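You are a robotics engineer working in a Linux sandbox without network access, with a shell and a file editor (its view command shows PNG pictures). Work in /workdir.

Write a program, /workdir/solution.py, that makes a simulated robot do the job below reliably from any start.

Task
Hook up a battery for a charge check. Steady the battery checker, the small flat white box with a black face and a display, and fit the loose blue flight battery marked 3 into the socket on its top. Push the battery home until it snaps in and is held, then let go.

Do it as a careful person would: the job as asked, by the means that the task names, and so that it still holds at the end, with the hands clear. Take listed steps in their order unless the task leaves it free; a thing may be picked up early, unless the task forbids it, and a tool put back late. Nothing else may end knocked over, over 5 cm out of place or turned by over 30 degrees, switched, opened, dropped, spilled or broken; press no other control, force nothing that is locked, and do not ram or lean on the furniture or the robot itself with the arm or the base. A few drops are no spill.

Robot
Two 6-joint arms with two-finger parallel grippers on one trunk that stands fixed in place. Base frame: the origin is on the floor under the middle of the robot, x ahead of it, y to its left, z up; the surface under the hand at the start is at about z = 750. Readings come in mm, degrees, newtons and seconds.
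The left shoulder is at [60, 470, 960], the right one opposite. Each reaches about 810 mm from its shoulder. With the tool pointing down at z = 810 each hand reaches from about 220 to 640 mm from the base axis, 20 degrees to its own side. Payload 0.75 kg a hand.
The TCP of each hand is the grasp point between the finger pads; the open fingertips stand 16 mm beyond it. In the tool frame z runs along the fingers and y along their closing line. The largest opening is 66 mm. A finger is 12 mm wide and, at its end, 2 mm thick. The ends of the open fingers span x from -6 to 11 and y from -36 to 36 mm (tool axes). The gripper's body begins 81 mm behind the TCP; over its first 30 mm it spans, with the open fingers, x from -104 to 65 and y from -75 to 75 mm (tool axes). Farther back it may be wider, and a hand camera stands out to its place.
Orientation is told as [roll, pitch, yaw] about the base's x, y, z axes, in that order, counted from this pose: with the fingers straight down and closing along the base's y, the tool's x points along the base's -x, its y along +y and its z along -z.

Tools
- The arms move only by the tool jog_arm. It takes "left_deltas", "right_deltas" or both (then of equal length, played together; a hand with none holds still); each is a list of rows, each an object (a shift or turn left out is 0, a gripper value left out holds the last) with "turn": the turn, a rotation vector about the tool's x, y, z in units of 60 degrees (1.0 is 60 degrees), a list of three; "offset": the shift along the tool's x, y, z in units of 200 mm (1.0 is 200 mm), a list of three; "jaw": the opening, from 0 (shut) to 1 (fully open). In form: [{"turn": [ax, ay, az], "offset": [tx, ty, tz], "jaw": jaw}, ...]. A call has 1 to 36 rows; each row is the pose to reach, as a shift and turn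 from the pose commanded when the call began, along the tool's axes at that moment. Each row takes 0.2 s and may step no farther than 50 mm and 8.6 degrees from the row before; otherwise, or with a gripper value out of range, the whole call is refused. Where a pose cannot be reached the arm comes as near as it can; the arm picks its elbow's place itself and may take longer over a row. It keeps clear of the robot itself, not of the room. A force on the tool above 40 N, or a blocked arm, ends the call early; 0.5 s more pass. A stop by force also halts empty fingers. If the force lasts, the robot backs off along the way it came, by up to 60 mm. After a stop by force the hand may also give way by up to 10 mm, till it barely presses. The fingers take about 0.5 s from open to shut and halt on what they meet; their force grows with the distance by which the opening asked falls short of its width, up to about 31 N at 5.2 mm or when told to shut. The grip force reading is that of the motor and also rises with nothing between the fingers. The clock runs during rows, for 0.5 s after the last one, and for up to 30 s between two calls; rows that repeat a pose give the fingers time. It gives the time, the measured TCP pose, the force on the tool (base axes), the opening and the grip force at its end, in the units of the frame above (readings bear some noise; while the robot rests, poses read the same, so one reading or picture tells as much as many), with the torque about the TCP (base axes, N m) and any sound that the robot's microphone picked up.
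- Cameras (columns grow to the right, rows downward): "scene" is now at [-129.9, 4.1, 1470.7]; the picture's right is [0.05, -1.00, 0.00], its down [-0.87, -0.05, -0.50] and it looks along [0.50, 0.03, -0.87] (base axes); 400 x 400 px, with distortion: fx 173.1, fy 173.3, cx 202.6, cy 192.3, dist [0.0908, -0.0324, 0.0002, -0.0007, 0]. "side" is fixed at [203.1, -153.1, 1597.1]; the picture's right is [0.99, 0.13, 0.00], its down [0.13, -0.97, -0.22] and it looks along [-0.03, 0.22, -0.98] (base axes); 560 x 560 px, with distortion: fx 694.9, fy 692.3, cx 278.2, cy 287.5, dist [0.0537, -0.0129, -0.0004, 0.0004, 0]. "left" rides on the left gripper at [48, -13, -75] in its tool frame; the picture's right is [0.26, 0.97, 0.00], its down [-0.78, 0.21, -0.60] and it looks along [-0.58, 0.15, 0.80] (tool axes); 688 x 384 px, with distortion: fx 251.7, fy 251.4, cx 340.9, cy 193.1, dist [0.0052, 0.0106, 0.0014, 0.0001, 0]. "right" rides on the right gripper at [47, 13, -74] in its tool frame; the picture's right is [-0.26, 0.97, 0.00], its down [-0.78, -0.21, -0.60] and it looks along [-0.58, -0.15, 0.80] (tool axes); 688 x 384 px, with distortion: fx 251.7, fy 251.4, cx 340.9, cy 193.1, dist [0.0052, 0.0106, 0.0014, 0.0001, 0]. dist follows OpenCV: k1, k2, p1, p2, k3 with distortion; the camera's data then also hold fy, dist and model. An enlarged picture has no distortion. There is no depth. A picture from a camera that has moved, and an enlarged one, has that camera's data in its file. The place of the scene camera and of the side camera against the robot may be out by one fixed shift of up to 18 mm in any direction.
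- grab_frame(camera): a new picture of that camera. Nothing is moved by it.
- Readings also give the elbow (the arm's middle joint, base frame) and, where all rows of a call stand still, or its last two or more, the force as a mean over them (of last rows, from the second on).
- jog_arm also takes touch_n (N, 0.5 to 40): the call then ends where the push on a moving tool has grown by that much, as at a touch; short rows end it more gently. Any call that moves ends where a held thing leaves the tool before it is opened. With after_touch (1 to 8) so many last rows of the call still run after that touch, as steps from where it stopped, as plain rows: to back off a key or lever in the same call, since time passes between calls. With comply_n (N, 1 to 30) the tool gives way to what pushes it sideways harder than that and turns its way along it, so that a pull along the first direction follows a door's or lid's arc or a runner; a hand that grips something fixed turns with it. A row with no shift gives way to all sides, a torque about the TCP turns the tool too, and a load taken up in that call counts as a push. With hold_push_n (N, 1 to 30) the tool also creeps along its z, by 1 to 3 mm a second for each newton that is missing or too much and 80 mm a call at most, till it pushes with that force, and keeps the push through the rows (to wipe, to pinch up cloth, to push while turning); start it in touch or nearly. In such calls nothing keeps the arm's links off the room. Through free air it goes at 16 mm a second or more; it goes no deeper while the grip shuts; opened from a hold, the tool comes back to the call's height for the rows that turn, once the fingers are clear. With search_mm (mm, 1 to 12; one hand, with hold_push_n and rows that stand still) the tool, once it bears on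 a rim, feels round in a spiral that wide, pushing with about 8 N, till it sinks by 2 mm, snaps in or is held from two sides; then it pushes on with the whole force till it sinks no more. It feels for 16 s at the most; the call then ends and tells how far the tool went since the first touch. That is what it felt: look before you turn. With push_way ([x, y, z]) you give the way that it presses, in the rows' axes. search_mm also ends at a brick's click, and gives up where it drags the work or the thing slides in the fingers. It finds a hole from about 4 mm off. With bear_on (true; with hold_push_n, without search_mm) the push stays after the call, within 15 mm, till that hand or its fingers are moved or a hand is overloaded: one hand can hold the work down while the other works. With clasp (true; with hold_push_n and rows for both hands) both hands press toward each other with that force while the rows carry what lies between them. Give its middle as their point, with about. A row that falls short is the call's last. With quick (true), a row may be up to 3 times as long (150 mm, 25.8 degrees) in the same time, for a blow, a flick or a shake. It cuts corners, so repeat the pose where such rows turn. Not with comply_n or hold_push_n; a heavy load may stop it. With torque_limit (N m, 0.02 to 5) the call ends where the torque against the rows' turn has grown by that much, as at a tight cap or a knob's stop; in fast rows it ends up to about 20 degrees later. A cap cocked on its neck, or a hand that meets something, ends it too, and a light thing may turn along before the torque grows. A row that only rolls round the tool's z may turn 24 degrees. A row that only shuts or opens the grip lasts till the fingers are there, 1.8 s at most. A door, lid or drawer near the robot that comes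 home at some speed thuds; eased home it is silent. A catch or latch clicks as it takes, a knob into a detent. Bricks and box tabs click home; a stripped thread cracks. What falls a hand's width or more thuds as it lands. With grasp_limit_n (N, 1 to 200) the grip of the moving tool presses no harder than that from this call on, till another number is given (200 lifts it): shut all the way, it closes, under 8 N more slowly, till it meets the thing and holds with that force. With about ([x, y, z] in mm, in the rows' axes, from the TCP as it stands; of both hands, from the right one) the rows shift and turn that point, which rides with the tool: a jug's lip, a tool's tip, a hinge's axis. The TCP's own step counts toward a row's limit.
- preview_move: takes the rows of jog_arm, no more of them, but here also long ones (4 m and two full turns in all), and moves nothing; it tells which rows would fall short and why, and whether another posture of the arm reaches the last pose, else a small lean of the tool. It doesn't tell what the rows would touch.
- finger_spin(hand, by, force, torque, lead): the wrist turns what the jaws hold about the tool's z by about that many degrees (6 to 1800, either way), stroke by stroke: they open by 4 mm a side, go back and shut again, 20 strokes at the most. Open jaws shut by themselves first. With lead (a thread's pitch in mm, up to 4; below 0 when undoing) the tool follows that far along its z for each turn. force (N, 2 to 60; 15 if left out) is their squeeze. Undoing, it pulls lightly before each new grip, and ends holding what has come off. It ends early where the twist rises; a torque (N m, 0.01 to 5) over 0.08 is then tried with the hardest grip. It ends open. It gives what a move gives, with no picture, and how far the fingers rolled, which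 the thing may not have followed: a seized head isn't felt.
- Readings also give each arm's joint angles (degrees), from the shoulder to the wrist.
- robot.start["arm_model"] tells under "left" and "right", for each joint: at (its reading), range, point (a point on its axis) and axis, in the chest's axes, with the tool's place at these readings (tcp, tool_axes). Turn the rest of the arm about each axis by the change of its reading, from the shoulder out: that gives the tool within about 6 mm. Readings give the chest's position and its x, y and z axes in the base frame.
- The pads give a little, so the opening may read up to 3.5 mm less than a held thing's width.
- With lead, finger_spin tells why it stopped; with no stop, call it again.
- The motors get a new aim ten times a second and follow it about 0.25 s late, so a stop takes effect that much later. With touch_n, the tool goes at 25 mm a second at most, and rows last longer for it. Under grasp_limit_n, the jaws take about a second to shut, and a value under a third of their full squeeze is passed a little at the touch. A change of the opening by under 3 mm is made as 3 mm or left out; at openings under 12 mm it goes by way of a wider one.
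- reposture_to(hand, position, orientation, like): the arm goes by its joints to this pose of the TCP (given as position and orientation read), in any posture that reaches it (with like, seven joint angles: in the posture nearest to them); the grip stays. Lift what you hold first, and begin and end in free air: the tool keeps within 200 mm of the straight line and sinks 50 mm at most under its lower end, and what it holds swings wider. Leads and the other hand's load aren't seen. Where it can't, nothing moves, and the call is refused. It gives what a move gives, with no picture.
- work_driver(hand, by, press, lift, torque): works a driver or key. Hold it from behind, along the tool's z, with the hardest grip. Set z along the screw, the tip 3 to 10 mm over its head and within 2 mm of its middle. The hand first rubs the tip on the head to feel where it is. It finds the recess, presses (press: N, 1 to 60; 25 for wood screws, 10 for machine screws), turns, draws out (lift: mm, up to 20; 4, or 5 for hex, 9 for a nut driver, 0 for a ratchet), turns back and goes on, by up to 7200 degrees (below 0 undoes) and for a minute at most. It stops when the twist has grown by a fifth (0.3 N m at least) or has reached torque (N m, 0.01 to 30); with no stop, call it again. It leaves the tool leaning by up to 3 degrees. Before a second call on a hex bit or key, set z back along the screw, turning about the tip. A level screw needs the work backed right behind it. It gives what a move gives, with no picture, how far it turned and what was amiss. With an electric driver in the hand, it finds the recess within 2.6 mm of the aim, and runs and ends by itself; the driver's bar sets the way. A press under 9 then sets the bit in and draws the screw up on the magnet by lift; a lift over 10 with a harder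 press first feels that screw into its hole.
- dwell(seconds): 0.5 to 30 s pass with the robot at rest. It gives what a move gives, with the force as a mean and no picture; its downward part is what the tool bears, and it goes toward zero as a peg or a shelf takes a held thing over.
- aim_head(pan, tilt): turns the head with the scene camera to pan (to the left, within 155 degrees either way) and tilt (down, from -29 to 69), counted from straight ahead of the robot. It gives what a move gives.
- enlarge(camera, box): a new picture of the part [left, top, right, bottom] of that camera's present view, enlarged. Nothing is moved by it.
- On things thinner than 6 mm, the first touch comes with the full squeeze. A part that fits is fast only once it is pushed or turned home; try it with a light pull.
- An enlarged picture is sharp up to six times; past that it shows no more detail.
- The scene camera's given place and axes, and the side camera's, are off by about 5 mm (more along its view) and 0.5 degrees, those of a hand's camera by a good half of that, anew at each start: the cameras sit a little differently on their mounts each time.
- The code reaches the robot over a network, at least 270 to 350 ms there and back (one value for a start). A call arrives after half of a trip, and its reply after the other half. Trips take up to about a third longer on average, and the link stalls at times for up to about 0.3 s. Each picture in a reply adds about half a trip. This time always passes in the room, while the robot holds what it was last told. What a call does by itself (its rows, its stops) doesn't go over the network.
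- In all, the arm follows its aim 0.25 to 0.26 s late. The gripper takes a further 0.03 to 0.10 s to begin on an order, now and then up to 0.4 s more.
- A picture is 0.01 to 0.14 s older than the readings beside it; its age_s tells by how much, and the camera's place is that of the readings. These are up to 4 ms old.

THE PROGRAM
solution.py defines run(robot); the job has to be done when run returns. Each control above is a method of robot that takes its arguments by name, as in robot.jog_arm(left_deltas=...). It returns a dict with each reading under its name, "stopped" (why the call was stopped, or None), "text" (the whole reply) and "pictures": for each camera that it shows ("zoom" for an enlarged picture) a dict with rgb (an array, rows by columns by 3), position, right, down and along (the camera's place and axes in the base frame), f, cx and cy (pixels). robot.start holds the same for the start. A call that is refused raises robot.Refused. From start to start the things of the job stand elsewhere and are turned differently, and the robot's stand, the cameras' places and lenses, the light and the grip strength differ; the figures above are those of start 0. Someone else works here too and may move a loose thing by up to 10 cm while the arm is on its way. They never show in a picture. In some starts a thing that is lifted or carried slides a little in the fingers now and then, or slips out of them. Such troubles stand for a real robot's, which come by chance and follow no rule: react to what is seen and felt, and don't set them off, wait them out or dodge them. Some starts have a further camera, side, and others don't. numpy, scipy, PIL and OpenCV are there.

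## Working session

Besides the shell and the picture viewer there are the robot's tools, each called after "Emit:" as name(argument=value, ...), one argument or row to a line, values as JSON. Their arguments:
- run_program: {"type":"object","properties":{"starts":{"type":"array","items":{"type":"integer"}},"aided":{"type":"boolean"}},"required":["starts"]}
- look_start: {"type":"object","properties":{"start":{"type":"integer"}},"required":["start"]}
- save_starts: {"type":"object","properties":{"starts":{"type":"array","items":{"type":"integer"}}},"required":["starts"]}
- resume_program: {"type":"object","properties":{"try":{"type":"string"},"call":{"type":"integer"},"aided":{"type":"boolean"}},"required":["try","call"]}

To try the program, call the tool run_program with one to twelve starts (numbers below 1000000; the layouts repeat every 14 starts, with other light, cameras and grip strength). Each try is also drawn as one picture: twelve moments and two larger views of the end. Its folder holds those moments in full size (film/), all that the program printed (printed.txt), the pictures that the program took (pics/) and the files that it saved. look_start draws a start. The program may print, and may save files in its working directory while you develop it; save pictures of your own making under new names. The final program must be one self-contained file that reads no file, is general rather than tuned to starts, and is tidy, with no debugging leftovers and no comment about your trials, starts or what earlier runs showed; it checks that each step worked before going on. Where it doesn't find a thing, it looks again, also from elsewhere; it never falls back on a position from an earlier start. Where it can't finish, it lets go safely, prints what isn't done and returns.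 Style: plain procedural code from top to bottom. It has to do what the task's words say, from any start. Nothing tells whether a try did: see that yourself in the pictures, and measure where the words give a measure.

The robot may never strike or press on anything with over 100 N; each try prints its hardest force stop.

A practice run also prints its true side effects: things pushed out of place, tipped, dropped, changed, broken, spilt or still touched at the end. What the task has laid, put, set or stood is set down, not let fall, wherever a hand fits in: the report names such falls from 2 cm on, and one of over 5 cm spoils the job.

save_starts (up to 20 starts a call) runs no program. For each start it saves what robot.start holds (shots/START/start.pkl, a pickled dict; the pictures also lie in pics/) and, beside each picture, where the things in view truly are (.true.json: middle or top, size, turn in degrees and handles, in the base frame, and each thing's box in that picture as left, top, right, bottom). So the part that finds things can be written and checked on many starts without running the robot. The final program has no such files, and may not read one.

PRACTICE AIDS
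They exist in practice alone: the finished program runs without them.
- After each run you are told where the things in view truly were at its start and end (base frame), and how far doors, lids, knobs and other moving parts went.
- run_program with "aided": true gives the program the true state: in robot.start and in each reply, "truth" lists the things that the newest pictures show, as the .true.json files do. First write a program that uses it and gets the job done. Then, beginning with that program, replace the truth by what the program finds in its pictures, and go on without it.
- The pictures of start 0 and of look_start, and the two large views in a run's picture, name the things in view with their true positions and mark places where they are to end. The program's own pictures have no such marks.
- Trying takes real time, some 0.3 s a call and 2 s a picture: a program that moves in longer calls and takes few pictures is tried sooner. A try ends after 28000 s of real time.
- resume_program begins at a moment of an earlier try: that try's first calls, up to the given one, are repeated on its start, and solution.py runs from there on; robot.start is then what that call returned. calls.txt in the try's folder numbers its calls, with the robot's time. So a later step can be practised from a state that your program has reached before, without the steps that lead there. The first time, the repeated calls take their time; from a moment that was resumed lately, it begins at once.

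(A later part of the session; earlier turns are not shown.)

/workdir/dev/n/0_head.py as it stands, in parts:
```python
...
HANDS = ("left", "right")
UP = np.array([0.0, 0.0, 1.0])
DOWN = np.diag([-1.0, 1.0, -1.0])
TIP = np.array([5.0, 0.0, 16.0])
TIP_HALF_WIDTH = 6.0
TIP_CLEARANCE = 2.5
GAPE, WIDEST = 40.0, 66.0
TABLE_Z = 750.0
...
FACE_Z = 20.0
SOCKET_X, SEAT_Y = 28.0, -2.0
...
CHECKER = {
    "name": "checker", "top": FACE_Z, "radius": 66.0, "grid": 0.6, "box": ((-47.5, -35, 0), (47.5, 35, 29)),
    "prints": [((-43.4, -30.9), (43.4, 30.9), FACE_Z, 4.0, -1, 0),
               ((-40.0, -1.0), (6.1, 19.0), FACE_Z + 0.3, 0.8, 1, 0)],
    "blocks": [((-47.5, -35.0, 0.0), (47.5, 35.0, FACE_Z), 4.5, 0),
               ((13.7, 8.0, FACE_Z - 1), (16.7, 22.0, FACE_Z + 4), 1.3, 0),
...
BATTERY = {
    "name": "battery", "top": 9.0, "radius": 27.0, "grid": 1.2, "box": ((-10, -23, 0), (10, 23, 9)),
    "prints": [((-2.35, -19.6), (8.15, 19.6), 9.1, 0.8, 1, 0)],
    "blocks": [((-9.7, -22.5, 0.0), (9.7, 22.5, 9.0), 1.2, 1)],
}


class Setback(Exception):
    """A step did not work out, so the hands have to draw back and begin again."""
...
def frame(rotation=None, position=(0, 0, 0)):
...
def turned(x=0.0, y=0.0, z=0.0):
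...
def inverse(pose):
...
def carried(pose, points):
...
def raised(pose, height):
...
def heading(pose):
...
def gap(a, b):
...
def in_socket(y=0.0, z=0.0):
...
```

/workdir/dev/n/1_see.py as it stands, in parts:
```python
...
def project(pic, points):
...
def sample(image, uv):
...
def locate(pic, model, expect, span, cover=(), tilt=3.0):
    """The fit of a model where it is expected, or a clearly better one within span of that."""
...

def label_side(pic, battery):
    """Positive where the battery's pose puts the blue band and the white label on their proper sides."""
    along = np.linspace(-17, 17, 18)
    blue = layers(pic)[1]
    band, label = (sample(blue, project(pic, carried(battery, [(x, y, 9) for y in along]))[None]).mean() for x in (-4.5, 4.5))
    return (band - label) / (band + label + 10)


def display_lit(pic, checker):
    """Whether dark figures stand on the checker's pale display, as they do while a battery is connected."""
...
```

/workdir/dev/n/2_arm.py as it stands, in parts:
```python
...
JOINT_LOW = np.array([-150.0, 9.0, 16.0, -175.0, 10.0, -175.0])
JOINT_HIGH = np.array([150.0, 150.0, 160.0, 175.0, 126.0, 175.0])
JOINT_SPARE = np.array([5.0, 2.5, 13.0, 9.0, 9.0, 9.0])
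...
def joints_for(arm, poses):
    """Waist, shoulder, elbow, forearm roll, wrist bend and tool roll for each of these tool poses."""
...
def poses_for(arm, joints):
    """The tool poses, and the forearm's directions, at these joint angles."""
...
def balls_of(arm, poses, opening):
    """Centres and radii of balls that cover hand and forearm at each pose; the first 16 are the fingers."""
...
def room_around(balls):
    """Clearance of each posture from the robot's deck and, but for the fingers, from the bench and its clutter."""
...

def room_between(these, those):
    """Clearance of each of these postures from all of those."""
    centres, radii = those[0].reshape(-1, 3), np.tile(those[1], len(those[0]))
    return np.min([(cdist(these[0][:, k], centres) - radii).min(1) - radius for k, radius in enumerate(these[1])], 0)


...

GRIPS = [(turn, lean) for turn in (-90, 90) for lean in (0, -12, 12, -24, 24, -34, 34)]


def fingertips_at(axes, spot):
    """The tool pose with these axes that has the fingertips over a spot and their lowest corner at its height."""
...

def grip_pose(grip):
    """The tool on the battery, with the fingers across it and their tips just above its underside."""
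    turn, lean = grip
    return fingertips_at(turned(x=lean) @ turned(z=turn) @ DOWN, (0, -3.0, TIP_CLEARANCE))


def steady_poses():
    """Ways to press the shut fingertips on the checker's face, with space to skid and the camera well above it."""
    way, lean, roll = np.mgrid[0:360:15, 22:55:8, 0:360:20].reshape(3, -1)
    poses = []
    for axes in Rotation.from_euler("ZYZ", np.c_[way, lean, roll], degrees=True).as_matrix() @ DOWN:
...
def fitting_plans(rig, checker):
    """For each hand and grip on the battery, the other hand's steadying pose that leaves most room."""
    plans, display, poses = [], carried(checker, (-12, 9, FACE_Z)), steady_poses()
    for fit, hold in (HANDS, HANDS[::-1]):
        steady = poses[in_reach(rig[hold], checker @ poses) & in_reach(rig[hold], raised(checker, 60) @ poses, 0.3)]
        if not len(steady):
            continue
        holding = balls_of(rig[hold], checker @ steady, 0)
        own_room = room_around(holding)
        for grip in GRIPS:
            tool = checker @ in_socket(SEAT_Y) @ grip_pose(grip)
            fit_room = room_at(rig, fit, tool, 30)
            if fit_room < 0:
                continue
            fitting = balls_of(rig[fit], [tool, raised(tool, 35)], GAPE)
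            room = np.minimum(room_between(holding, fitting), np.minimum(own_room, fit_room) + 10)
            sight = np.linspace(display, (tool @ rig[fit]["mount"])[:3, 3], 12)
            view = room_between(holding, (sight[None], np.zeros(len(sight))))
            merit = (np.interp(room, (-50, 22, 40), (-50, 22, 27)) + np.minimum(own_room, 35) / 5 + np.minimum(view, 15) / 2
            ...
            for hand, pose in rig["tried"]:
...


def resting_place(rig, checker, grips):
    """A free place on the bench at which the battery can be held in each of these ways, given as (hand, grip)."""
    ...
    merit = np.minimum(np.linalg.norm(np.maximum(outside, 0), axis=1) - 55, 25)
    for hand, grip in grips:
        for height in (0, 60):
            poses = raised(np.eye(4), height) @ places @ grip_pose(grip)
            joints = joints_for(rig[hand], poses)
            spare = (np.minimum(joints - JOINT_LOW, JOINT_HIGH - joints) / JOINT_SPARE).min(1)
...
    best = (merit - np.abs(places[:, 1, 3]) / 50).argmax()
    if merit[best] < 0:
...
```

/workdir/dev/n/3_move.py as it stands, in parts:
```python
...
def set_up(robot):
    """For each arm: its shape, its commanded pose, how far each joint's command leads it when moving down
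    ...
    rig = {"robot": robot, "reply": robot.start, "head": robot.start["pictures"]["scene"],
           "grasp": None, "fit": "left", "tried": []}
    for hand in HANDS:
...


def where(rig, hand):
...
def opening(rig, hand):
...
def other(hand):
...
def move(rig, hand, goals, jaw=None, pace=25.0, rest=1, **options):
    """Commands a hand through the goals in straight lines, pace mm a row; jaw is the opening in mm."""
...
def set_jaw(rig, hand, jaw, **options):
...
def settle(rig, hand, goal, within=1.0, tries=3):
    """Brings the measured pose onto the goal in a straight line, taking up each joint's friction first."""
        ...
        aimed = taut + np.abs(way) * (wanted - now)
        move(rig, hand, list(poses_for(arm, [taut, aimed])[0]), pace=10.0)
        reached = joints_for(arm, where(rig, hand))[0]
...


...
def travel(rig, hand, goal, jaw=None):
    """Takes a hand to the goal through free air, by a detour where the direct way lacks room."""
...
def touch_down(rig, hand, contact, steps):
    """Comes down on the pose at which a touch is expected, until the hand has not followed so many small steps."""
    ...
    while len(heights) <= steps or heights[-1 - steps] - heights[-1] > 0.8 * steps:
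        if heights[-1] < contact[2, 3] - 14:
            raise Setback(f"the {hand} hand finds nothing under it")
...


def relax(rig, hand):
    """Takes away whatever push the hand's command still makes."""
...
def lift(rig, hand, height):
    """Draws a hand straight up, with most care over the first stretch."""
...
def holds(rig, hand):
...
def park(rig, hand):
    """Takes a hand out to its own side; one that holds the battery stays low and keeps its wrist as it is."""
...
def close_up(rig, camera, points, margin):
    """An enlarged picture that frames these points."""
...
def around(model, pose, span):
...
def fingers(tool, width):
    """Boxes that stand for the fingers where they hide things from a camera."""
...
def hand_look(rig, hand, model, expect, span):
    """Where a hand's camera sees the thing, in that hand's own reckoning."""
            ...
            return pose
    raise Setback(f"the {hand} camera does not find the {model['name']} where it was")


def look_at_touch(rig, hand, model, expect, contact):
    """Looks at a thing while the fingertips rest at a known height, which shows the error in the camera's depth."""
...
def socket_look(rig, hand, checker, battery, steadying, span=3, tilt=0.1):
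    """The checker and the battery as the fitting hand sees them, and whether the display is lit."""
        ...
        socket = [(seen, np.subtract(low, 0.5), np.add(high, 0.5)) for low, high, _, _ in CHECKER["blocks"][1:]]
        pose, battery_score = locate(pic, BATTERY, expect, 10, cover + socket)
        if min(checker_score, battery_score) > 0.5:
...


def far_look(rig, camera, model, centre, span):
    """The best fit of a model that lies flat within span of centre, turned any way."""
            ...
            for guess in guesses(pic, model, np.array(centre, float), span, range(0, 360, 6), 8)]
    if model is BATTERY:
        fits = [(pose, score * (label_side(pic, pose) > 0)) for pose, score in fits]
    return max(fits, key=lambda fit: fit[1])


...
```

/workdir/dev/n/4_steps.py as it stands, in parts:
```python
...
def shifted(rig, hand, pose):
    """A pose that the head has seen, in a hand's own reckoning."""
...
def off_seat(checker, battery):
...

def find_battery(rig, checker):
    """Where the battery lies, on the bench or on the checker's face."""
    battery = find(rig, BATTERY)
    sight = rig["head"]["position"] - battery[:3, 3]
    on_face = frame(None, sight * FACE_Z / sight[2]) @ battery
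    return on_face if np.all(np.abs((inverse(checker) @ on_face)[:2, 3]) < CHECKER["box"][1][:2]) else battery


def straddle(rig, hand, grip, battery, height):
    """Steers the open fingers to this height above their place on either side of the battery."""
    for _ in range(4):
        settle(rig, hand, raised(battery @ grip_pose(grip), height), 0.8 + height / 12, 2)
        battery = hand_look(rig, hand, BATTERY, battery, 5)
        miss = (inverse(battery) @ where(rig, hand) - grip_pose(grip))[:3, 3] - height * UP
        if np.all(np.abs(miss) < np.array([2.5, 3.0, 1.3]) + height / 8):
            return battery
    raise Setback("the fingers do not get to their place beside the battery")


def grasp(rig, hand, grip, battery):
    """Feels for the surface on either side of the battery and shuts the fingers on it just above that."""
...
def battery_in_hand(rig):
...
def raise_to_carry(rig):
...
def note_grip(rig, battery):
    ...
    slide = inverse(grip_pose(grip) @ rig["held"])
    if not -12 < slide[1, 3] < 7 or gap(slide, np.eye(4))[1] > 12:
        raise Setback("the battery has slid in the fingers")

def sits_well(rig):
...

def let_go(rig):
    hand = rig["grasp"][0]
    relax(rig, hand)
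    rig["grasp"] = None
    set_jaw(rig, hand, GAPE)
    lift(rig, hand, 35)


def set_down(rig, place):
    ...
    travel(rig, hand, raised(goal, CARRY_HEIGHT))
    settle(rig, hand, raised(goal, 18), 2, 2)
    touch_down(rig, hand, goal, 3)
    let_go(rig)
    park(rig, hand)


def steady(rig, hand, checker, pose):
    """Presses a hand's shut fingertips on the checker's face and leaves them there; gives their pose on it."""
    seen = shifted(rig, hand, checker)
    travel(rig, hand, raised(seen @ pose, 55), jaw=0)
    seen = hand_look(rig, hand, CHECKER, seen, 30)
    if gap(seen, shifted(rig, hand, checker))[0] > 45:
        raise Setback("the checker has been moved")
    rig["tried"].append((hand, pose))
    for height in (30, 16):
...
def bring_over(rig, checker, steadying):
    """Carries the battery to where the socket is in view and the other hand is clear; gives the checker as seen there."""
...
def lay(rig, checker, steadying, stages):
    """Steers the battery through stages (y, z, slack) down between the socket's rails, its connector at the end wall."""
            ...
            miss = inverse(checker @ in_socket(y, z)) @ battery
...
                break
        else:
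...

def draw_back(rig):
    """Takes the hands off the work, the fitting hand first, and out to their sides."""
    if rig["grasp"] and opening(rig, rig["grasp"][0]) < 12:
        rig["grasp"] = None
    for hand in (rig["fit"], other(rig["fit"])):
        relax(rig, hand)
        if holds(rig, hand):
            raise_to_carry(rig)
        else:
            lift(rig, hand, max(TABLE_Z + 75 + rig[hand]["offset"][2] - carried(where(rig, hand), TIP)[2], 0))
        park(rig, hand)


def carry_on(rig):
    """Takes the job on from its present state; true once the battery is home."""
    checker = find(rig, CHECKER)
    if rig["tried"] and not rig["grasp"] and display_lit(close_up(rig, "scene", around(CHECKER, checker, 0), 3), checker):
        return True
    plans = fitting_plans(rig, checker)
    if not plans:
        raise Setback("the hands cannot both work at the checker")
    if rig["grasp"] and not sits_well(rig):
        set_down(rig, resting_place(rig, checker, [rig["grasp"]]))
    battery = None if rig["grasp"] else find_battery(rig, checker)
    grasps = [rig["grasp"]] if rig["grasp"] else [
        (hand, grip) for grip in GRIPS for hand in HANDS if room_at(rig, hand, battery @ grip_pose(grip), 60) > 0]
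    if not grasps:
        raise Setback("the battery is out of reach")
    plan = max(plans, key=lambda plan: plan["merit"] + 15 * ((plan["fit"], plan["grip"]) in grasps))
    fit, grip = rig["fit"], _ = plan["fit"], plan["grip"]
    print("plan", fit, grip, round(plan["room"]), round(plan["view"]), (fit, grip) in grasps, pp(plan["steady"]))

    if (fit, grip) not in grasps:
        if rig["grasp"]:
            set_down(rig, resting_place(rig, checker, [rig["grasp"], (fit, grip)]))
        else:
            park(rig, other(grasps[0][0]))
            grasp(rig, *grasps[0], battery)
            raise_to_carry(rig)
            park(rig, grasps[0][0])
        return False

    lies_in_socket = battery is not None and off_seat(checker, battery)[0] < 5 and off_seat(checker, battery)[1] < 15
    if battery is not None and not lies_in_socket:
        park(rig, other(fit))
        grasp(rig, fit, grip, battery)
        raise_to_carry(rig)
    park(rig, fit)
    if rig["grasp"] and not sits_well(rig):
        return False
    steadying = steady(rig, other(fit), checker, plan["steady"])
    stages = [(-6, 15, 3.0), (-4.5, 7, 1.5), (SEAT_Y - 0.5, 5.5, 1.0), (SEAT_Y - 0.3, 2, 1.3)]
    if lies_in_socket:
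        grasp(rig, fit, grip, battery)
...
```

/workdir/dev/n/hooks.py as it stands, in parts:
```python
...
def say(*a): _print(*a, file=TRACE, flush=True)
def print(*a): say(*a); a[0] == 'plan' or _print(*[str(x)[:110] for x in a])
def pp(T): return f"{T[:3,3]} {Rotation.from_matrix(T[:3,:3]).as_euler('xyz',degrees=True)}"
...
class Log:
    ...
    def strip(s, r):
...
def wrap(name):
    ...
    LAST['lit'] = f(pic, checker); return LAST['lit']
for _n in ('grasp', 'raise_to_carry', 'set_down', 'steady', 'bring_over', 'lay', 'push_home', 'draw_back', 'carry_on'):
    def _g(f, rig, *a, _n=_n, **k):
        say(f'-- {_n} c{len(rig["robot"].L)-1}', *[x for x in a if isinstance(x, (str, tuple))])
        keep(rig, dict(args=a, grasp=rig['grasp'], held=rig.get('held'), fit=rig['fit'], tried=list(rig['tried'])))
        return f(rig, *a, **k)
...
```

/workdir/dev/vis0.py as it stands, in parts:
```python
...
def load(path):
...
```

View /tmp/m.jpg

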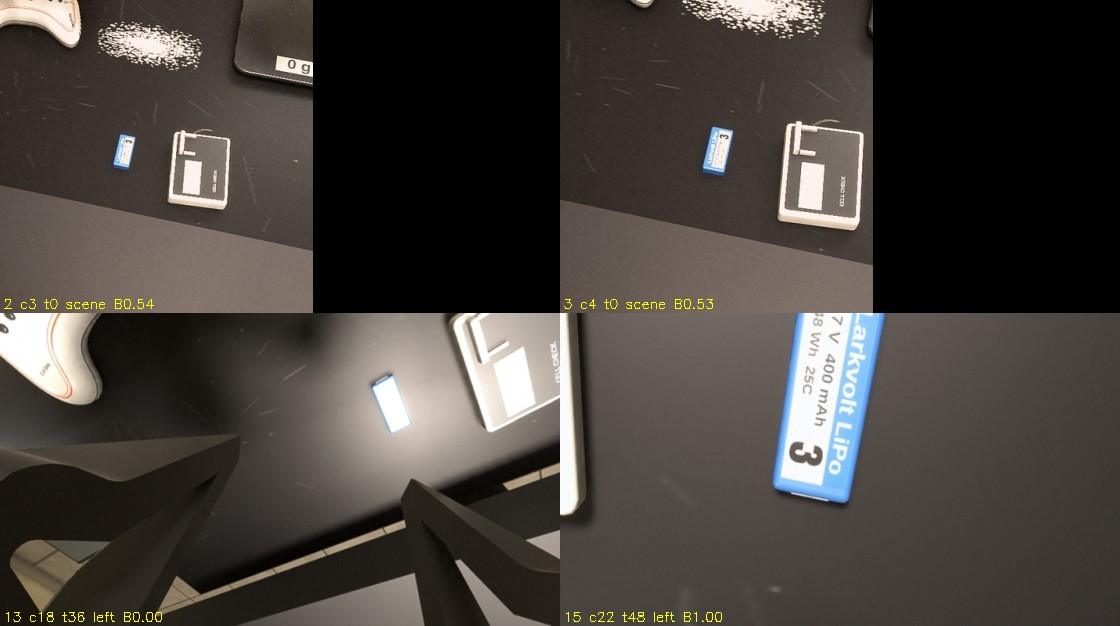

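```bash
cd /workdir; cat > dev/ed.py <<'E'
H,S,A,M,T=[f'/workdir/dev/n/{x}.py' for x in ('0_head','1_see','2_arm','3_move','4_steps')]; K='/workdir/dev/n/hooks.py'
def sub(f, a, b, n=1):
    s=open(f).read(); assert s.count(a)>=1, (f,a)
    if n==1: assert s.count(a)==1,(f,a,s.count(a))
    open(f,'w').write(s.replace(a,b))
def fn(f, name, new):
    import re
    s=open(f).read(); m=re.search(r'^def '+name+r'\(.*?(?=^\S|\Z)', s.replace('\ndef '+name+'(', '\ndef '+name+'(',1), re.S|re.M)
    a=s.index('def '+name+'('); m=re.compile(r'\n\n\n(?=\S)|\n*\Z').search(s,a)
    open(f,'w').write(s[:a]+new.strip('\n')+s[m.start():])
E
python3 - <<'E'
exec(open('/workdir/dev/ed.py').read())
sub(H,'TIP_CLEARANCE = 2.5','TIP_CLEARANCE = 1.5')
sub(H,'''    "name": "checker", "top": FACE_Z, "radius": 66.0, "grid": 0.6, "box"''','''    "name": "checker", "top": FACE_Z, "radius": 66.0, "grid": 0.6, "least": 0.55, "box"''')
sub(H,'''    "name": "battery", "top": 9.0, "radius": 27.0, "grid": 1.2, "box"''','''    "name": "battery", "top": 9.0, "radius": 27.0, "grid": 1.2, "least": 0.42, "box"''')
sub(H,'''    "blocks": [((-9.7, -22.5, 0.0), (9.7, 22.5, 9.0), 1.2, 1)],
}
''','''    "blocks": [((-9.7, -22.5, 0.0), (9.7, 22.5, 9.0), 1.2, 1)],
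}
OVERTURNED = dict(BATTERY, prints=[], least=0.62)
ON_EDGE = dict(OVERTURNED, top=19.4, box=((-5, -23, 0), (5, 23, 20)), blocks=[((-4.5, -22.5, 0.0), (4.5, 22.5, 19.4), 1.2, 1)])
''')
fn(S,'label_side','''
def blueness(pic, battery, x, z):
    """How blue a line along the battery looks: about 0 on the white label and 0.4 on the bare wrap."""
    uv = project(pic, carried(battery, [(x, y, z) for y in np.linspace(-17, 17, 18)]))
    red, _, blue = sample(pic["rgb"], uv[None])[0].astype(float).T
    return np.mean((blue - red) / (blue + red + 10))


def colours_fit(pic, model, pose):
    """Whether a battery's upper side has its label where the model has it, or is bare where the model is."""
    band, label = (blueness(pic, pose, side * model["box"][1][0] / 2, model["top"]) for side in (-1, 1))
    return label < min(band - 0.03, 0.2) if model["prints"] else min(band, label) > 0.2
''')

sub(A,'''GRIPS = [(turn, lean) for turn in (-90, 90) for lean in (0, -12, 12, -24, 24, -34, 34)]
''','''# A grip is the hand's turn about the upright and its lean away from its camera's side.
SIDE_GRIPS = [(turn, lean) for lean in (0, -12, 12, -24, 24, -34, 34) for turn in (-90, 90)]
END_GRIPS = [(turn, lean) for lean in (0, -18, 18, 38, -38) for turn in (0, 180)]
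''')
sub(A,'for grip in GRIPS:','for grip in SIDE_GRIPS:')
fn(A,'grip_pose','''
def grip_pose(grip):
    """The tool on the battery, with the fingertips just above its underside."""
    turn, lean = grip
    return fingertips_at(turned(y=lean, z=turn) @ DOWN, (0, -3.0 if turn % 180 else 0, TIP_CLEARANCE))


def gape(grip):
    return GAPE if grip[0] % 180 else WIDEST
''')
sub(A,'''def room_between(these''','''def room_beside(checker, balls):
    """Clearance of each posture from the checker."""
    (centres, radii), (low, high) = balls, CHECKER["box"]
    local = carried(inverse(checker), centres)
    return (np.linalg.norm(local - local.clip(low, high), axis=2) - radii).min(1)


def room_between(these''')
fn(A,'room_at','''
def room_at(rig, hand, grip, batteries, height, checker=None):
    """Clearance of a hand on its way down to a grip on each of these batteries; below zero where it cannot get there."""
    room = np.inf
    for rise in (0, height):
        poses = np.reshape(raised(batteries, rise) @ grip_pose(grip), (-1, 4, 4))
        joints, balls = joints_for(rig[hand], poses), balls_of(rig[hand], poses, gape(grip))
        spare = (np.minimum(joints - JOINT_LOW, JOINT_HIGH - joints) / JOINT_SPARE).min(1)
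        room = np.minimum(room, np.minimum(room_around(balls), 100 * (spare - 1)))
        if checker is not None:
            room = np.minimum(room, room_beside(checker, balls) + 2)
    return room


def grasps_at(rig, battery, grips, checker):
    """The ways (hand, grip) in which the battery can be taken where it lies, the most upright first."""
    beside = checker if battery[2, 3] < checker[2, 3] + FACE_Z / 2 else None
    return [(hand, grip) for grip in grips for hand in HANDS if room_at(rig, hand, grip, battery, 60, beside)[0] > 0]
''')
sub(A,'fit_room = room_at(rig, fit, tool, 30)','fit_room = room_at(rig, fit, grip, checker @ in_socket(SEAT_Y), 30)[0]')
sub(A,'''        for height in (0, 60):
            poses = raised(np.eye(4), height) @ places @ grip_pose(grip)
            joints = joints_for(rig[hand], poses)
            spare = (np.minimum(joints - JOINT_LOW, JOINT_HIGH - joints) / JOINT_SPARE).min(1)
            merit = np.minimum(merit, np.minimum(20 * (spare - 0.8), room_around(balls_of(rig[hand], poses, GAPE))))
''','''        merit = np.minimum(merit, room_at(rig, hand, grip, places, 60, checker))
''')
sub(A,'''def resting_place(rig, checker, grips):''','''def resting_place(rig, checker, grasps):''')
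sub(A,'for hand, grip in grips:','for hand, grip in grasps:')
sub(A,'best = (merit - np.abs(places[:, 1, 3]) / 50).argmax()','best = (merit - np.abs(places[:, 1, 3]) / 100).argmax()')

sub(M,'''pose, battery_score = locate(pic, BATTERY, expect, 10, cover + socket)''','''pose, battery_score = locate(pic, BATTERY, expect, 10, cover + socket, min(3 * tilt, 3))''')
sub(M,'''    if model is BATTERY:
        fits = [(pose, score * (label_side(pic, pose) > 0)) for pose, score in fits]
''','''    if model is not CHECKER:
        fits = [(pose, score * colours_fit(pic, model, pose)) for pose, score in fits]
''')
fn(M,'survey','''
def survey(rig, camera, models, patches):
    """Searches these patches of the bench and checks each find in a closer picture; gives its pose and model."""
    for model in models:
        for y in patches:
            pose, score = far_look(rig, camera, model, (335, y, TABLE_Z), 140)
            if score > 0.25:
                pose, score = far_look(rig, camera, model, (*pose[:2, 3], TABLE_Z), 15)
            if score > model["least"]:
                offset = rig[camera]["offset"] if camera in HANDS else np.zeros(3)
                return frame(turned(z=heading(pose)), (*(pose[:3, 3] - offset)[:2], TABLE_Z)), model
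    return None
''')
fn(M,'find','''
def find(rig, *models):
    """Where and how a thing lies: seen from the head, else with the arms out of the way, else from a free hand."""
    found, name = None, models[0]["name"]
    if name not in rig["doubted"]:
        found = survey(rig, "scene", models[:1], (0, 250, -250))
    if found is None:
        for hand in HANDS:
            park(rig, hand)
        if name not in rig["doubted"]:
            found = survey(rig, "scene", models, (0, 125, -125, 250, -250))
    rig["doubted"].discard(name)
    for hand, side in zip(HANDS, (1, -1)):
        if found is None and not holds(rig, hand):
            for turn, y in ((140, 80), (0, 40), (90, 220)):
                travel(rig, hand, frame(turned(z=side * turn) @ DOWN, (330, side * y, 920)), jaw=WIDEST)
                found = survey(rig, hand, models, (side * y,))
                if found:
                    break
            park(rig, hand)
    if found is None:
        raise Setback(f"the {name} is not to be seen")
    return found
''')
sub(M,'"tried": []}','"tried": [], "doubted": set()}')
sub(M,'''    raise Setback(f"the {hand} camera does not find''','''    raise Setback(f"the {hand} camera does not find''')
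sub(M,'contact[2, 3] - 14','contact[2, 3] - 30')
sub(M,'move(rig, hand, list(poses_for(arm, [taut, aimed])[0]), pace=10.0)','move(rig, hand, list(poses_for(arm, [taut, aimed])[0]), pace=10.0, rest=4)')

fn(T,'find_battery','''
def find_battery(rig, checker):
    """Where the battery lies, on the bench or on the checker's face, and the model for the side that is up."""
    battery, model = find(rig, BATTERY, OVERTURNED, ON_EDGE)
    sight = rig["head"]["position"] - battery[:3, 3]
    on_face = frame(None, sight * FACE_Z / sight[2]) @ battery
    return on_face if np.all(np.abs((inverse(checker) @ on_face)[:2, 3]) < CHECKER["box"][1][:2]) else battery, model


def approach(rig, hand, model, place, pose, jaw):
    """Goes to 60 mm over a pose on a thing, and sees that the thing is still at its place."""
    expect = shifted(rig, hand, place)
    travel(rig, hand, raised(expect @ pose, 60), jaw)
    rig["doubted"].add(model["name"])
    seen = hand_look(rig, hand, model, expect, 30)
    rig["doubted"].discard(model["name"])
    if gap(seen, expect)[0] > 45:
        raise Setback(f"the {model['name']} has been moved")
    return seen
''')
fn(T,'straddle','''
def straddle(rig, hand, grip, model, battery, height):
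    """Steers the open fingers to this height above their place on either side of the battery."""
    for attempt in range(4):
        settle(rig, hand, raised(battery @ grip_pose(grip), height), 1 + height / 12, 2)
        battery = hand_look(rig, hand, model, battery, 5)
        miss = (inverse(battery) @ where(rig, hand) - grip_pose(grip))[:3, 3] - height * UP
        if np.all(np.abs(miss) < np.array([3.0, 4.0, 0.9 + 0.3 * attempt]) + height / 8):
            return battery
    raise Setback("the fingers do not get to their place beside the battery")
''')
fn(T,'grasp','''
def grasp(rig, hand, grip, model, battery):
    """Feels for the surface on either side of the battery and shuts the fingers on it just above that."""
    seen = approach(rig, hand, model, battery, grip_pose(grip), gape(grip))
    for height in (30, 16):
        seen = straddle(rig, hand, grip, model, seen, height)
    contact = raised(grip_pose(grip), -TIP_CLEARANCE)
    touch_down(rig, hand, seen @ contact, 3)
    seen = look_at_touch(rig, hand, model, seen, contact)
    relax(rig, hand)
    seen = straddle(rig, hand, grip, model, seen, 0)
    relax(rig, hand)
    rig[hand]["offset"] = seen[:3, 3] - battery[:3, 3]
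    rig["grasp"], rig["held"] = (hand, grip), inverse(where(rig, hand)) @ seen
    set_jaw(rig, hand, 0)
    if abs(opening(rig, hand) - (19 if grip in SIDE_GRIPS else 46)) > 4.5:
        raise Setback("the fingers have not shut on the battery")


def pick_up(rig, hand, grip, model, battery):
    park(rig, other(hand))
    grasp(rig, hand, grip, model, battery)
    raise_to_carry(rig)
''')
sub(T,'if not -12 < slide[1, 3] < 7 or gap','if not -12 < slide[1, 3] < 7 or slide[2, 3] < -4 or gap')
fn(T,'let_go','''
def let_go(rig):
    hand, grip = rig["grasp"]
    relax(rig, hand)
    rig["grasp"] = None
    set_jaw(rig, hand, gape(grip))
    lift(rig, hand, 35)
''')
sub(T,'''    settle(rig, hand, raised(goal, 18), 2, 2)
    touch_down(rig, hand, goal, 3)
    let_go(rig)
    park(rig, hand)
''','''    settle(rig, hand, raised(goal, 25), 2, 2)
    touch_down(rig, hand, raised(goal, 8), 3)
    let_go(rig)
    park(rig, hand)


def turn_over(rig, checker, model, battery):
    """Takes the battery by its ends and rolls it a quarter turn toward label up, or first moves it to where that can be done."""
    grasps = grasps_at(rig, battery, END_GRIPS, checker)
    if not grasps:
        raise Setback("the battery is out of reach")
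    lean = 38 if model is OVERTURNED else 0
    hand, grip = min(grasps, key=lambda way: abs(way[1][1] - lean))
    pick_up(rig, hand, grip, model, battery)
    turn, release = grip[0], grip
    if grip[1] == lean:
        battery, release, lean = battery_in_hand(rig), (turn, -47), 0
        if model is ON_EDGE:
            pic, near_side = close_up(rig, hand, around(model, battery, 5), 12), 4.5 if turn else -4.5
            battery = locate(pic, model, battery, 10, fingers(where(rig, hand), opening(rig, hand)))[0]
            if min(blueness(pic, battery, near_side, z) for z in (6, 13)) < 0.15:
                release = (turn, 40)
        rig["held"] = inverse(grip_pose(release))
    set_down(rig, resting_place(rig, checker, [(hand, release), (hand, (turn, lean))]))
''')
sub(T,'''    seen = shifted(rig, hand, checker)
    travel(rig, hand, raised(seen @ pose, 55), jaw=0)
    seen = hand_look(rig, hand, CHECKER, seen, 30)
    if gap(seen, shifted(rig, hand, checker))[0] > 45:
        raise Setback("the checker has been moved")
''','''    seen = approach(rig, hand, CHECKER, checker, pose, 0)
''')
sub(T,'''        for _ in range(4):
            settle(rig, hand, checker @ in_socket(y, z) @ inverse(rig["held"]), 0.6, 2)''','''        for attempt in range(5):
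            settle(rig, hand, checker @ in_socket(y, z) @ inverse(rig["held"]), slack / 2, 2)''')
sub(T,'''            if np.hypot(*miss[:2, 3]) < slack and miss[2, 3] < 4 and abs(heading(miss)) < 3 and gap(miss, np.eye(4))[1] < 5:
''','''            straight = abs(heading(miss)) < 3 and gap(miss, np.eye(4))[1] < 5
            if straight and np.hypot(*miss[:2, 3]) < slack + 0.25 * attempt and miss[2, 3] < 4:
''')
fn(T,'push_home','''
def shows_charge(rig, camera, checker):
    return display_lit(close_up(rig, camera, around(CHECKER, checker, 0), 3), checker)


def push_home(rig, checker, steadying):
    """Presses the battery down, harder and harder until it snaps in, and lets go; true where a hand sees it held."""
    hand, hold = rig["grasp"][0], other(rig["grasp"][0])
    checker, battery, lit = socket_look(rig, hand, checker, battery_in_hand(rig), steadying)
    for _ in range(8):
        if lit or off_seat(checker, battery)[0] > 7 or rig["reply"][hand + "_force"][2] > 24:
            break
        reply = move(rig, hand, [raised(rig[hand]["aim"], -4)], pace=2.0)
        checker, battery, lit = socket_look(rig, hand, checker, battery_in_hand(rig), steadying)
        lit = lit or reply.get("heard") == "snap"
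    let_go(rig)
    checker, battery, lit = socket_look(rig, hand, checker, battery, steadying, 8, 3.0)
    lit = lit or shows_charge(rig, hold, hand_look(rig, hold, CHECKER, where(rig, hold) @ inverse(steadying), 5))
    return lit and off_seat(checker, battery)[0] < 3.5
''')
s=open(T).read(); a=s.index('def carry_on(')
open(T,'w').write(s[:a]+'''def carry_on(rig):
    """Takes the job on from its present state; true once the battery is seen to be home."""
    checker, _ = find(rig, CHECKER)
    if rig["tried"] and not rig["grasp"] and shows_charge(rig, "scene", checker):
        return True
    plans = fitting_plans(rig, checker)
    if not plans:
        raise Setback("the hands cannot both work at the checker")
    if rig["grasp"] and not sits_well(rig):
        set_down(rig, resting_place(rig, checker, [rig["grasp"]]))
    battery, model = (None, BATTERY) if rig["grasp"] else find_battery(rig, checker)
    if model is not BATTERY:
        turn_over(rig, checker, model, battery)
        return False
    grasps = [rig["grasp"]] if rig["grasp"] else grasps_at(rig, battery, SIDE_GRIPS + END_GRIPS, checker)
    if not grasps:
        raise Setback("the battery is out of reach")
    plan = max(plans, key=lambda plan: plan["merit"] + 15 * ((plan["fit"], plan["grip"]) in grasps))
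    fit, grip = plan["fit"], plan["grip"]
    print("plan", fit, grip, round(plan["room"]), round(plan["view"]), (fit, grip) in grasps, pp(plan["steady"]))

    if (fit, grip) not in grasps:
        if rig["grasp"]:
            set_down(rig, resting_place(rig, checker, [rig["grasp"], (fit, grip)]))
        else:
            pick_up(rig, *grasps[0], BATTERY, battery)
        return False

    rig["fit"] = fit
    lies_in_socket = battery is not None and np.all(np.less(off_seat(checker, battery), (5, 15)))
    if battery is not None and not lies_in_socket:
        pick_up(rig, fit, grip, BATTERY, battery)
    park(rig, fit)
    if rig["grasp"] and not sits_well(rig):
        return False
    steadying = steady(rig, other(fit), checker, plan["steady"])
    stages = [(-6, 15, 3.5), (-3.5, 7, 1.8), (SEAT_Y - 0.3, 2, 1.4)]
    if lies_in_socket:
        grasp(rig, fit, grip, BATTERY, battery)
        seen = socket_look(rig, fit, shifted(rig, fit, checker), battery_in_hand(rig), steadying, 10, 3.0)[0]
        stages = stages[-1:]
    else:
        seen = bring_over(rig, checker, steadying)
    return push_home(rig, lay(rig, seen, steadying, stages), steadying)


def run(robot):
    rig = set_up(robot)
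    done, trouble = False, "it does not snap in"
    for _ in range(16):
        try:
            done = carry_on(rig)
        except (Setback, robot.Refused) as setback:
            trouble = str(setback)
            print("Setback:", trouble)
        draw_back(rig)
        if done:
            print("The battery is home and held, and the display shows its charge.")
            return
    with suppress(Setback, robot.Refused):
        if rig["grasp"]:
            set_down(rig, resting_place(rig, find(rig, CHECKER)[0], [rig["grasp"]]))
    print(f"Not done: the battery is not fitted ({trouble}).")
''')
fn(T,'draw_back','''
def draw_back(rig):
    """Takes the hands off the work, the fitting hand first, and out to their sides."""
    if rig["grasp"] and opening(rig, rig["grasp"][0]) < 5:
        rig["grasp"] = None
    for hand in (rig["fit"], other(rig["fit"])):
        for _ in range(2):
            try:
                relax(rig, hand)
                if holds(rig, hand):
                    raise_to_carry(rig)
                else:
                    lift(rig, hand, max(TABLE_Z + 75 + rig[hand]["offset"][2] - carried(where(rig, hand), TIP)[2], 0))
                park(rig, hand)
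                break
            except (Setback, rig["robot"].Refused) as setback:
                print("While drawing back:", setback)
''')
sub(K,"for _n in ('grasp',","for _n in ('turn_over', 'grasp',")
sub(K,"tried=list(rig['tried']))","tried=list(rig['tried']), doubted=set(rig['doubted']))")
sub(K,"a[0] == 'plan' or _print(*[str(x)[:110] for x in a])","a[0] == 'plan' or _print(*[str(x)[:90] for x in a])")
E
dev/b.sh; python3 dev/t9.py | cut -c1-110 | sed -n '1p;3p;15p;19p'
cat > dev/k8.py <<'E'
import sys,pickle,time
exec(''.join(open(f'dev/n/{f}').read() for f in ('0_head.py','1_see.py','2_arm.py','3_move.py')))
class R: start=pickle.load(open('shots/0/start.pkl','rb'))
rig=set_up(R); rng=np.random.default_rng(0); C=frame(turned(z=119),[250,-112,750])
n=k=z=0
for i in range(150):
    B=frame(turned(z=rng.uniform(0,360)),(rng.uniform(260,380),rng.uniform(-20,320),750))
    g=grasps_at(rig,B,END_GRIPS,C); n+=bool(g); k+=any(x[1][1]==38 for x in g); z+=any(x[1][1]==0 for x in g)
print(n,k,z)
for hand in HANDS:
  for turn in (0,180):
    for rel,nxt in ((-47,0),(40,0),(0,38),(-38,38)):
        t=time.time()
        try:
            P=resting_place(rig,C,[(hand,(turn,rel)),(hand,(turn,nxt))]); print(hand,turn,rel,nxt,P[:2,3],round(heading(P)),room_at(rig,hand,(turn,rel),P,60,C).round(),joints_for(rig[hand],P@grip_pose((turn,rel))).round(),round(time.time()-t,1))
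        except Setback as e: print(hand,turn,rel,nxt,e)
E
python3 dev/k8.py
```

```text
250 -112 119 1.6s l-90/12:25,22 l90/-12:29,23 l-90/24:32,23 l90/-24:24,29 l-90/0:15,22 l-90/34:33,23 l90/-34:3
292 -45 5 1.8s l-90/-24:26,33 l90/34:33,33 l-90/-34:33,33 l-90/-12:21,34 l90/24:23,33 r-90/12:25,10 r90/-24:21
285 -176 118 0.4s r-90/-12:8,32 r90/12:6,26
419 37 53 0.5s l-90/0:31,23 l-90/-12:30,34 l90/24:34,33 l-90/-24:31,34
150 80 150
left 0 -47 0 [330.   0.] -90 [22.] [[-49.  38.  93. -96.  29. 127.]] 0.3
left 0 40 0 [330.   0.] 90 [23.] [[-51.  39.  91. -78.  25. -71.]] 0.3
left 0 0 38 [330.   0.] 90 [47.] [[ -60.   28.   55.   -0.   63. -150.]] 0.3
left 0 -38 38 [290.  80.] 90 [30.] [[ -66.   17.   41.   15.  101. -158.]] 0.3
left 180 -47 0 [330.   0.] 90 [22.] [[-49.  38.  93. -96.  29. 127.]] 0.3
left 180 40 0 [330.   0.] -90 [23.] [[-51.  39.  91. -78.  25. -71.]] 0.3
left 180 0 38 [330.   0.] -90 [47.] [[ -60.   28.   55.    0.   63. -150.]] 0.3
left 180 -38 38 [290.  80.] -90 [30.] [[ -66.   17.   41.   15.  101. -158.]] 0.3
right 0 -47 0 [330.   0.] -30 [22.] [[ 76.  15.  42. -45.  83. 120.]] 0.2
right 0 40 0 [370.   0.] 150 [23.] [[ 71.  14.  37. -40.  79. -67.]] 0.3
right 0 0 38 [350.   0.] -90 [52.] [[ 58.  26.  50.   0.  65. 148.]] 0.3
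right 0 -38 38 [ 370. -200.] -105 [24.] [[ 49.  26.  60. -16.  91. 159.]] 0.3
right 180 -47 0 [330.   0.] 150 [22.] [[ 76.  15.  42. -45.  83. 120.]] 0.3
right 180 40 0 [370.   0.] -30 [23.] [[ 71.  14.  37. -40.  79. -67.]] 0.3
right 180 0 38 [350.   0.] 90 [52.] [[ 58.  26.  50.   0.  65. 148.]] 0.3
right 180 -38 38 [ 370. -200.] 75 [24.] [[ 49.  26.  60. -16.  91. 159.]] 0.3
```

```bash
cd /workdir && wc -l dev/n/*.py && cat dev/b.sh && cat dev/n/0_head.py
```

```text
  102 dev/n/0_head.py
  197 dev/n/1_see.py
  181 dev/n/2_arm.py
  282 dev/n/3_move.py
  281 dev/n/4_steps.py
   99 dev/n/hooks.py
    9 dev/n/resume.py
   29 dev/n/x1.py
   27 dev/n/x2.py
   22 dev/n/x3.py
   31 dev/n/x4.py
    9 dev/n/x5.py
   12 dev/n/x6.py
 1281 total
#!/bin/bash
cd /workdir; cat dev/n/[0-4]*.py dev/n/hooks.py > solution.py; python3 -m pyflakes solution.py 2>/dev/null | head; python3 -c "import ast;ast.parse(open('solution.py').read())"
"""Steadies the battery checker with one hand and fits flight battery 3 into its socket with the other.

Poses are 4 x 4 matrices in millimetres. In the checker's frame the socket lies toward +x and its end wall
toward +y; in the battery's frame the connector points along +y. The arms are soft and read their own
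pose only roughly, so every fine move is steered by the camera of the hand that makes it.
"""
from contextlib import suppress

import cv2
import numpy as np
from scipy.spatial.distance import cdist
from scipy.spatial.transform import Rotation

HANDS = ("left", "right")
UP = np.array([0.0, 0.0, 1.0])
DOWN = np.diag([-1.0, 1.0, -1.0])
TIP = np.array([5.0, 0.0, 16.0])
TIP_HALF_WIDTH = 6.0
TIP_CLEARANCE = 1.5
GAPE, WIDEST = 40.0, 66.0

TABLE_Z = 750.0
DECK_EDGE, DECK_TOP = 180.0, 835.0
FACE_Z = 20.0
SOCKET_X, SEAT_Y = 28.0, -2.0
CARRY_HEIGHT = 45.0

# Prints are flat rectangles (low, high, height, corner, brighter side, layer);
# blocks are rounded boxes (low, high, radius, layer). Layer 0 is brightness and layer 1 is blueness.
CHECKER = {
    "name": "checker", "top": FACE_Z, "radius": 66.0, "grid": 0.6, "least": 0.55, "box": ((-47.5, -35, 0), (47.5, 35, 29)),
    "prints": [((-43.4, -30.9), (43.4, 30.9), FACE_Z, 4.0, -1, 0),
               ((-40.0, -1.0), (6.1, 19.0), FACE_Z + 0.3, 0.8, 1, 0)],
    "blocks": [((-47.5, -35.0, 0.0), (47.5, 35.0, FACE_Z), 4.5, 0),
               ((13.7, 8.0, FACE_Z - 1), (16.7, 22.0, FACE_Z + 4), 1.3, 0),
               ((39.3, 8.0, FACE_Z - 1), (42.3, 22.0, FACE_Z + 4), 1.3, 0),
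               ((13.0, 23.0, FACE_Z - 1), (43.0, 28.0, FACE_Z + 9), 1.3, 0)],
}
BATTERY = {
    "name": "battery", "top": 9.0, "radius": 27.0, "grid": 1.2, "least": 0.42, "box": ((-10, -23, 0), (10, 23, 9)),
    "prints": [((-2.35, -19.6), (8.15, 19.6), 9.1, 0.8, 1, 0)],
    "blocks": [((-9.7, -22.5, 0.0), (9.7, 22.5, 9.0), 1.2, 1)],
}
OVERTURNED = dict(BATTERY, prints=[], least=0.62)
ON_EDGE = dict(OVERTURNED, top=19.4, box=((-5, -23, 0), (5, 23, 20)), blocks=[((-4.5, -22.5, 0.0), (4.5, 22.5, 19.4), 1.2, 1)])


class Setback(Exception):
    """A step did not work out, so the hands have to draw back and begin again."""


# Poses

def frame(rotation=None, position=(0, 0, 0)):
    pose = np.eye(4)
    pose[:3, 3] = position
    if rotation is not None:
        pose[:3, :3] = rotation
    return pose


def turned(x=0.0, y=0.0, z=0.0):
    return Rotation.from_euler("xyz", [x, y, z], degrees=True).as_matrix()


def inverse(pose):
    return np.linalg.inv(pose)


def carried(pose, points):
    return np.asarray(points, float) @ pose[:3, :3].T + pose[:3, 3]


def raised(pose, height):
    return frame(None, UP * height) @ pose


def rotvec(rotation):
    return Rotation.from_matrix(rotation).as_rotvec(degrees=True)


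def heading(pose):
    return np.degrees(np.arctan2(pose[1, 0], pose[0, 0]))


def gap(a, b):
    return np.linalg.norm(a[:3, 3] - b[:3, 3]), np.linalg.norm(rotvec(a[:3, :3].T @ b[:3, :3]))


def between(a, b, part):
    turn = Rotation.from_rotvec(rotvec(a[:3, :3].T @ b[:3, :3]) * part, degrees=True).as_matrix()
    return frame(a[:3, :3] @ turn, a[:3, 3] + part * (b[:3, 3] - a[:3, 3]))


def corners(pose, low, high):
    return carried(pose, [(x, y, z) for x in (low[0], high[0]) for y in (low[1], high[1]) for z in (low[2], high[2])])


def in_socket(y=0.0, z=0.0):
    return frame(None, (SOCKET_X, y, FACE_Z + z))
```

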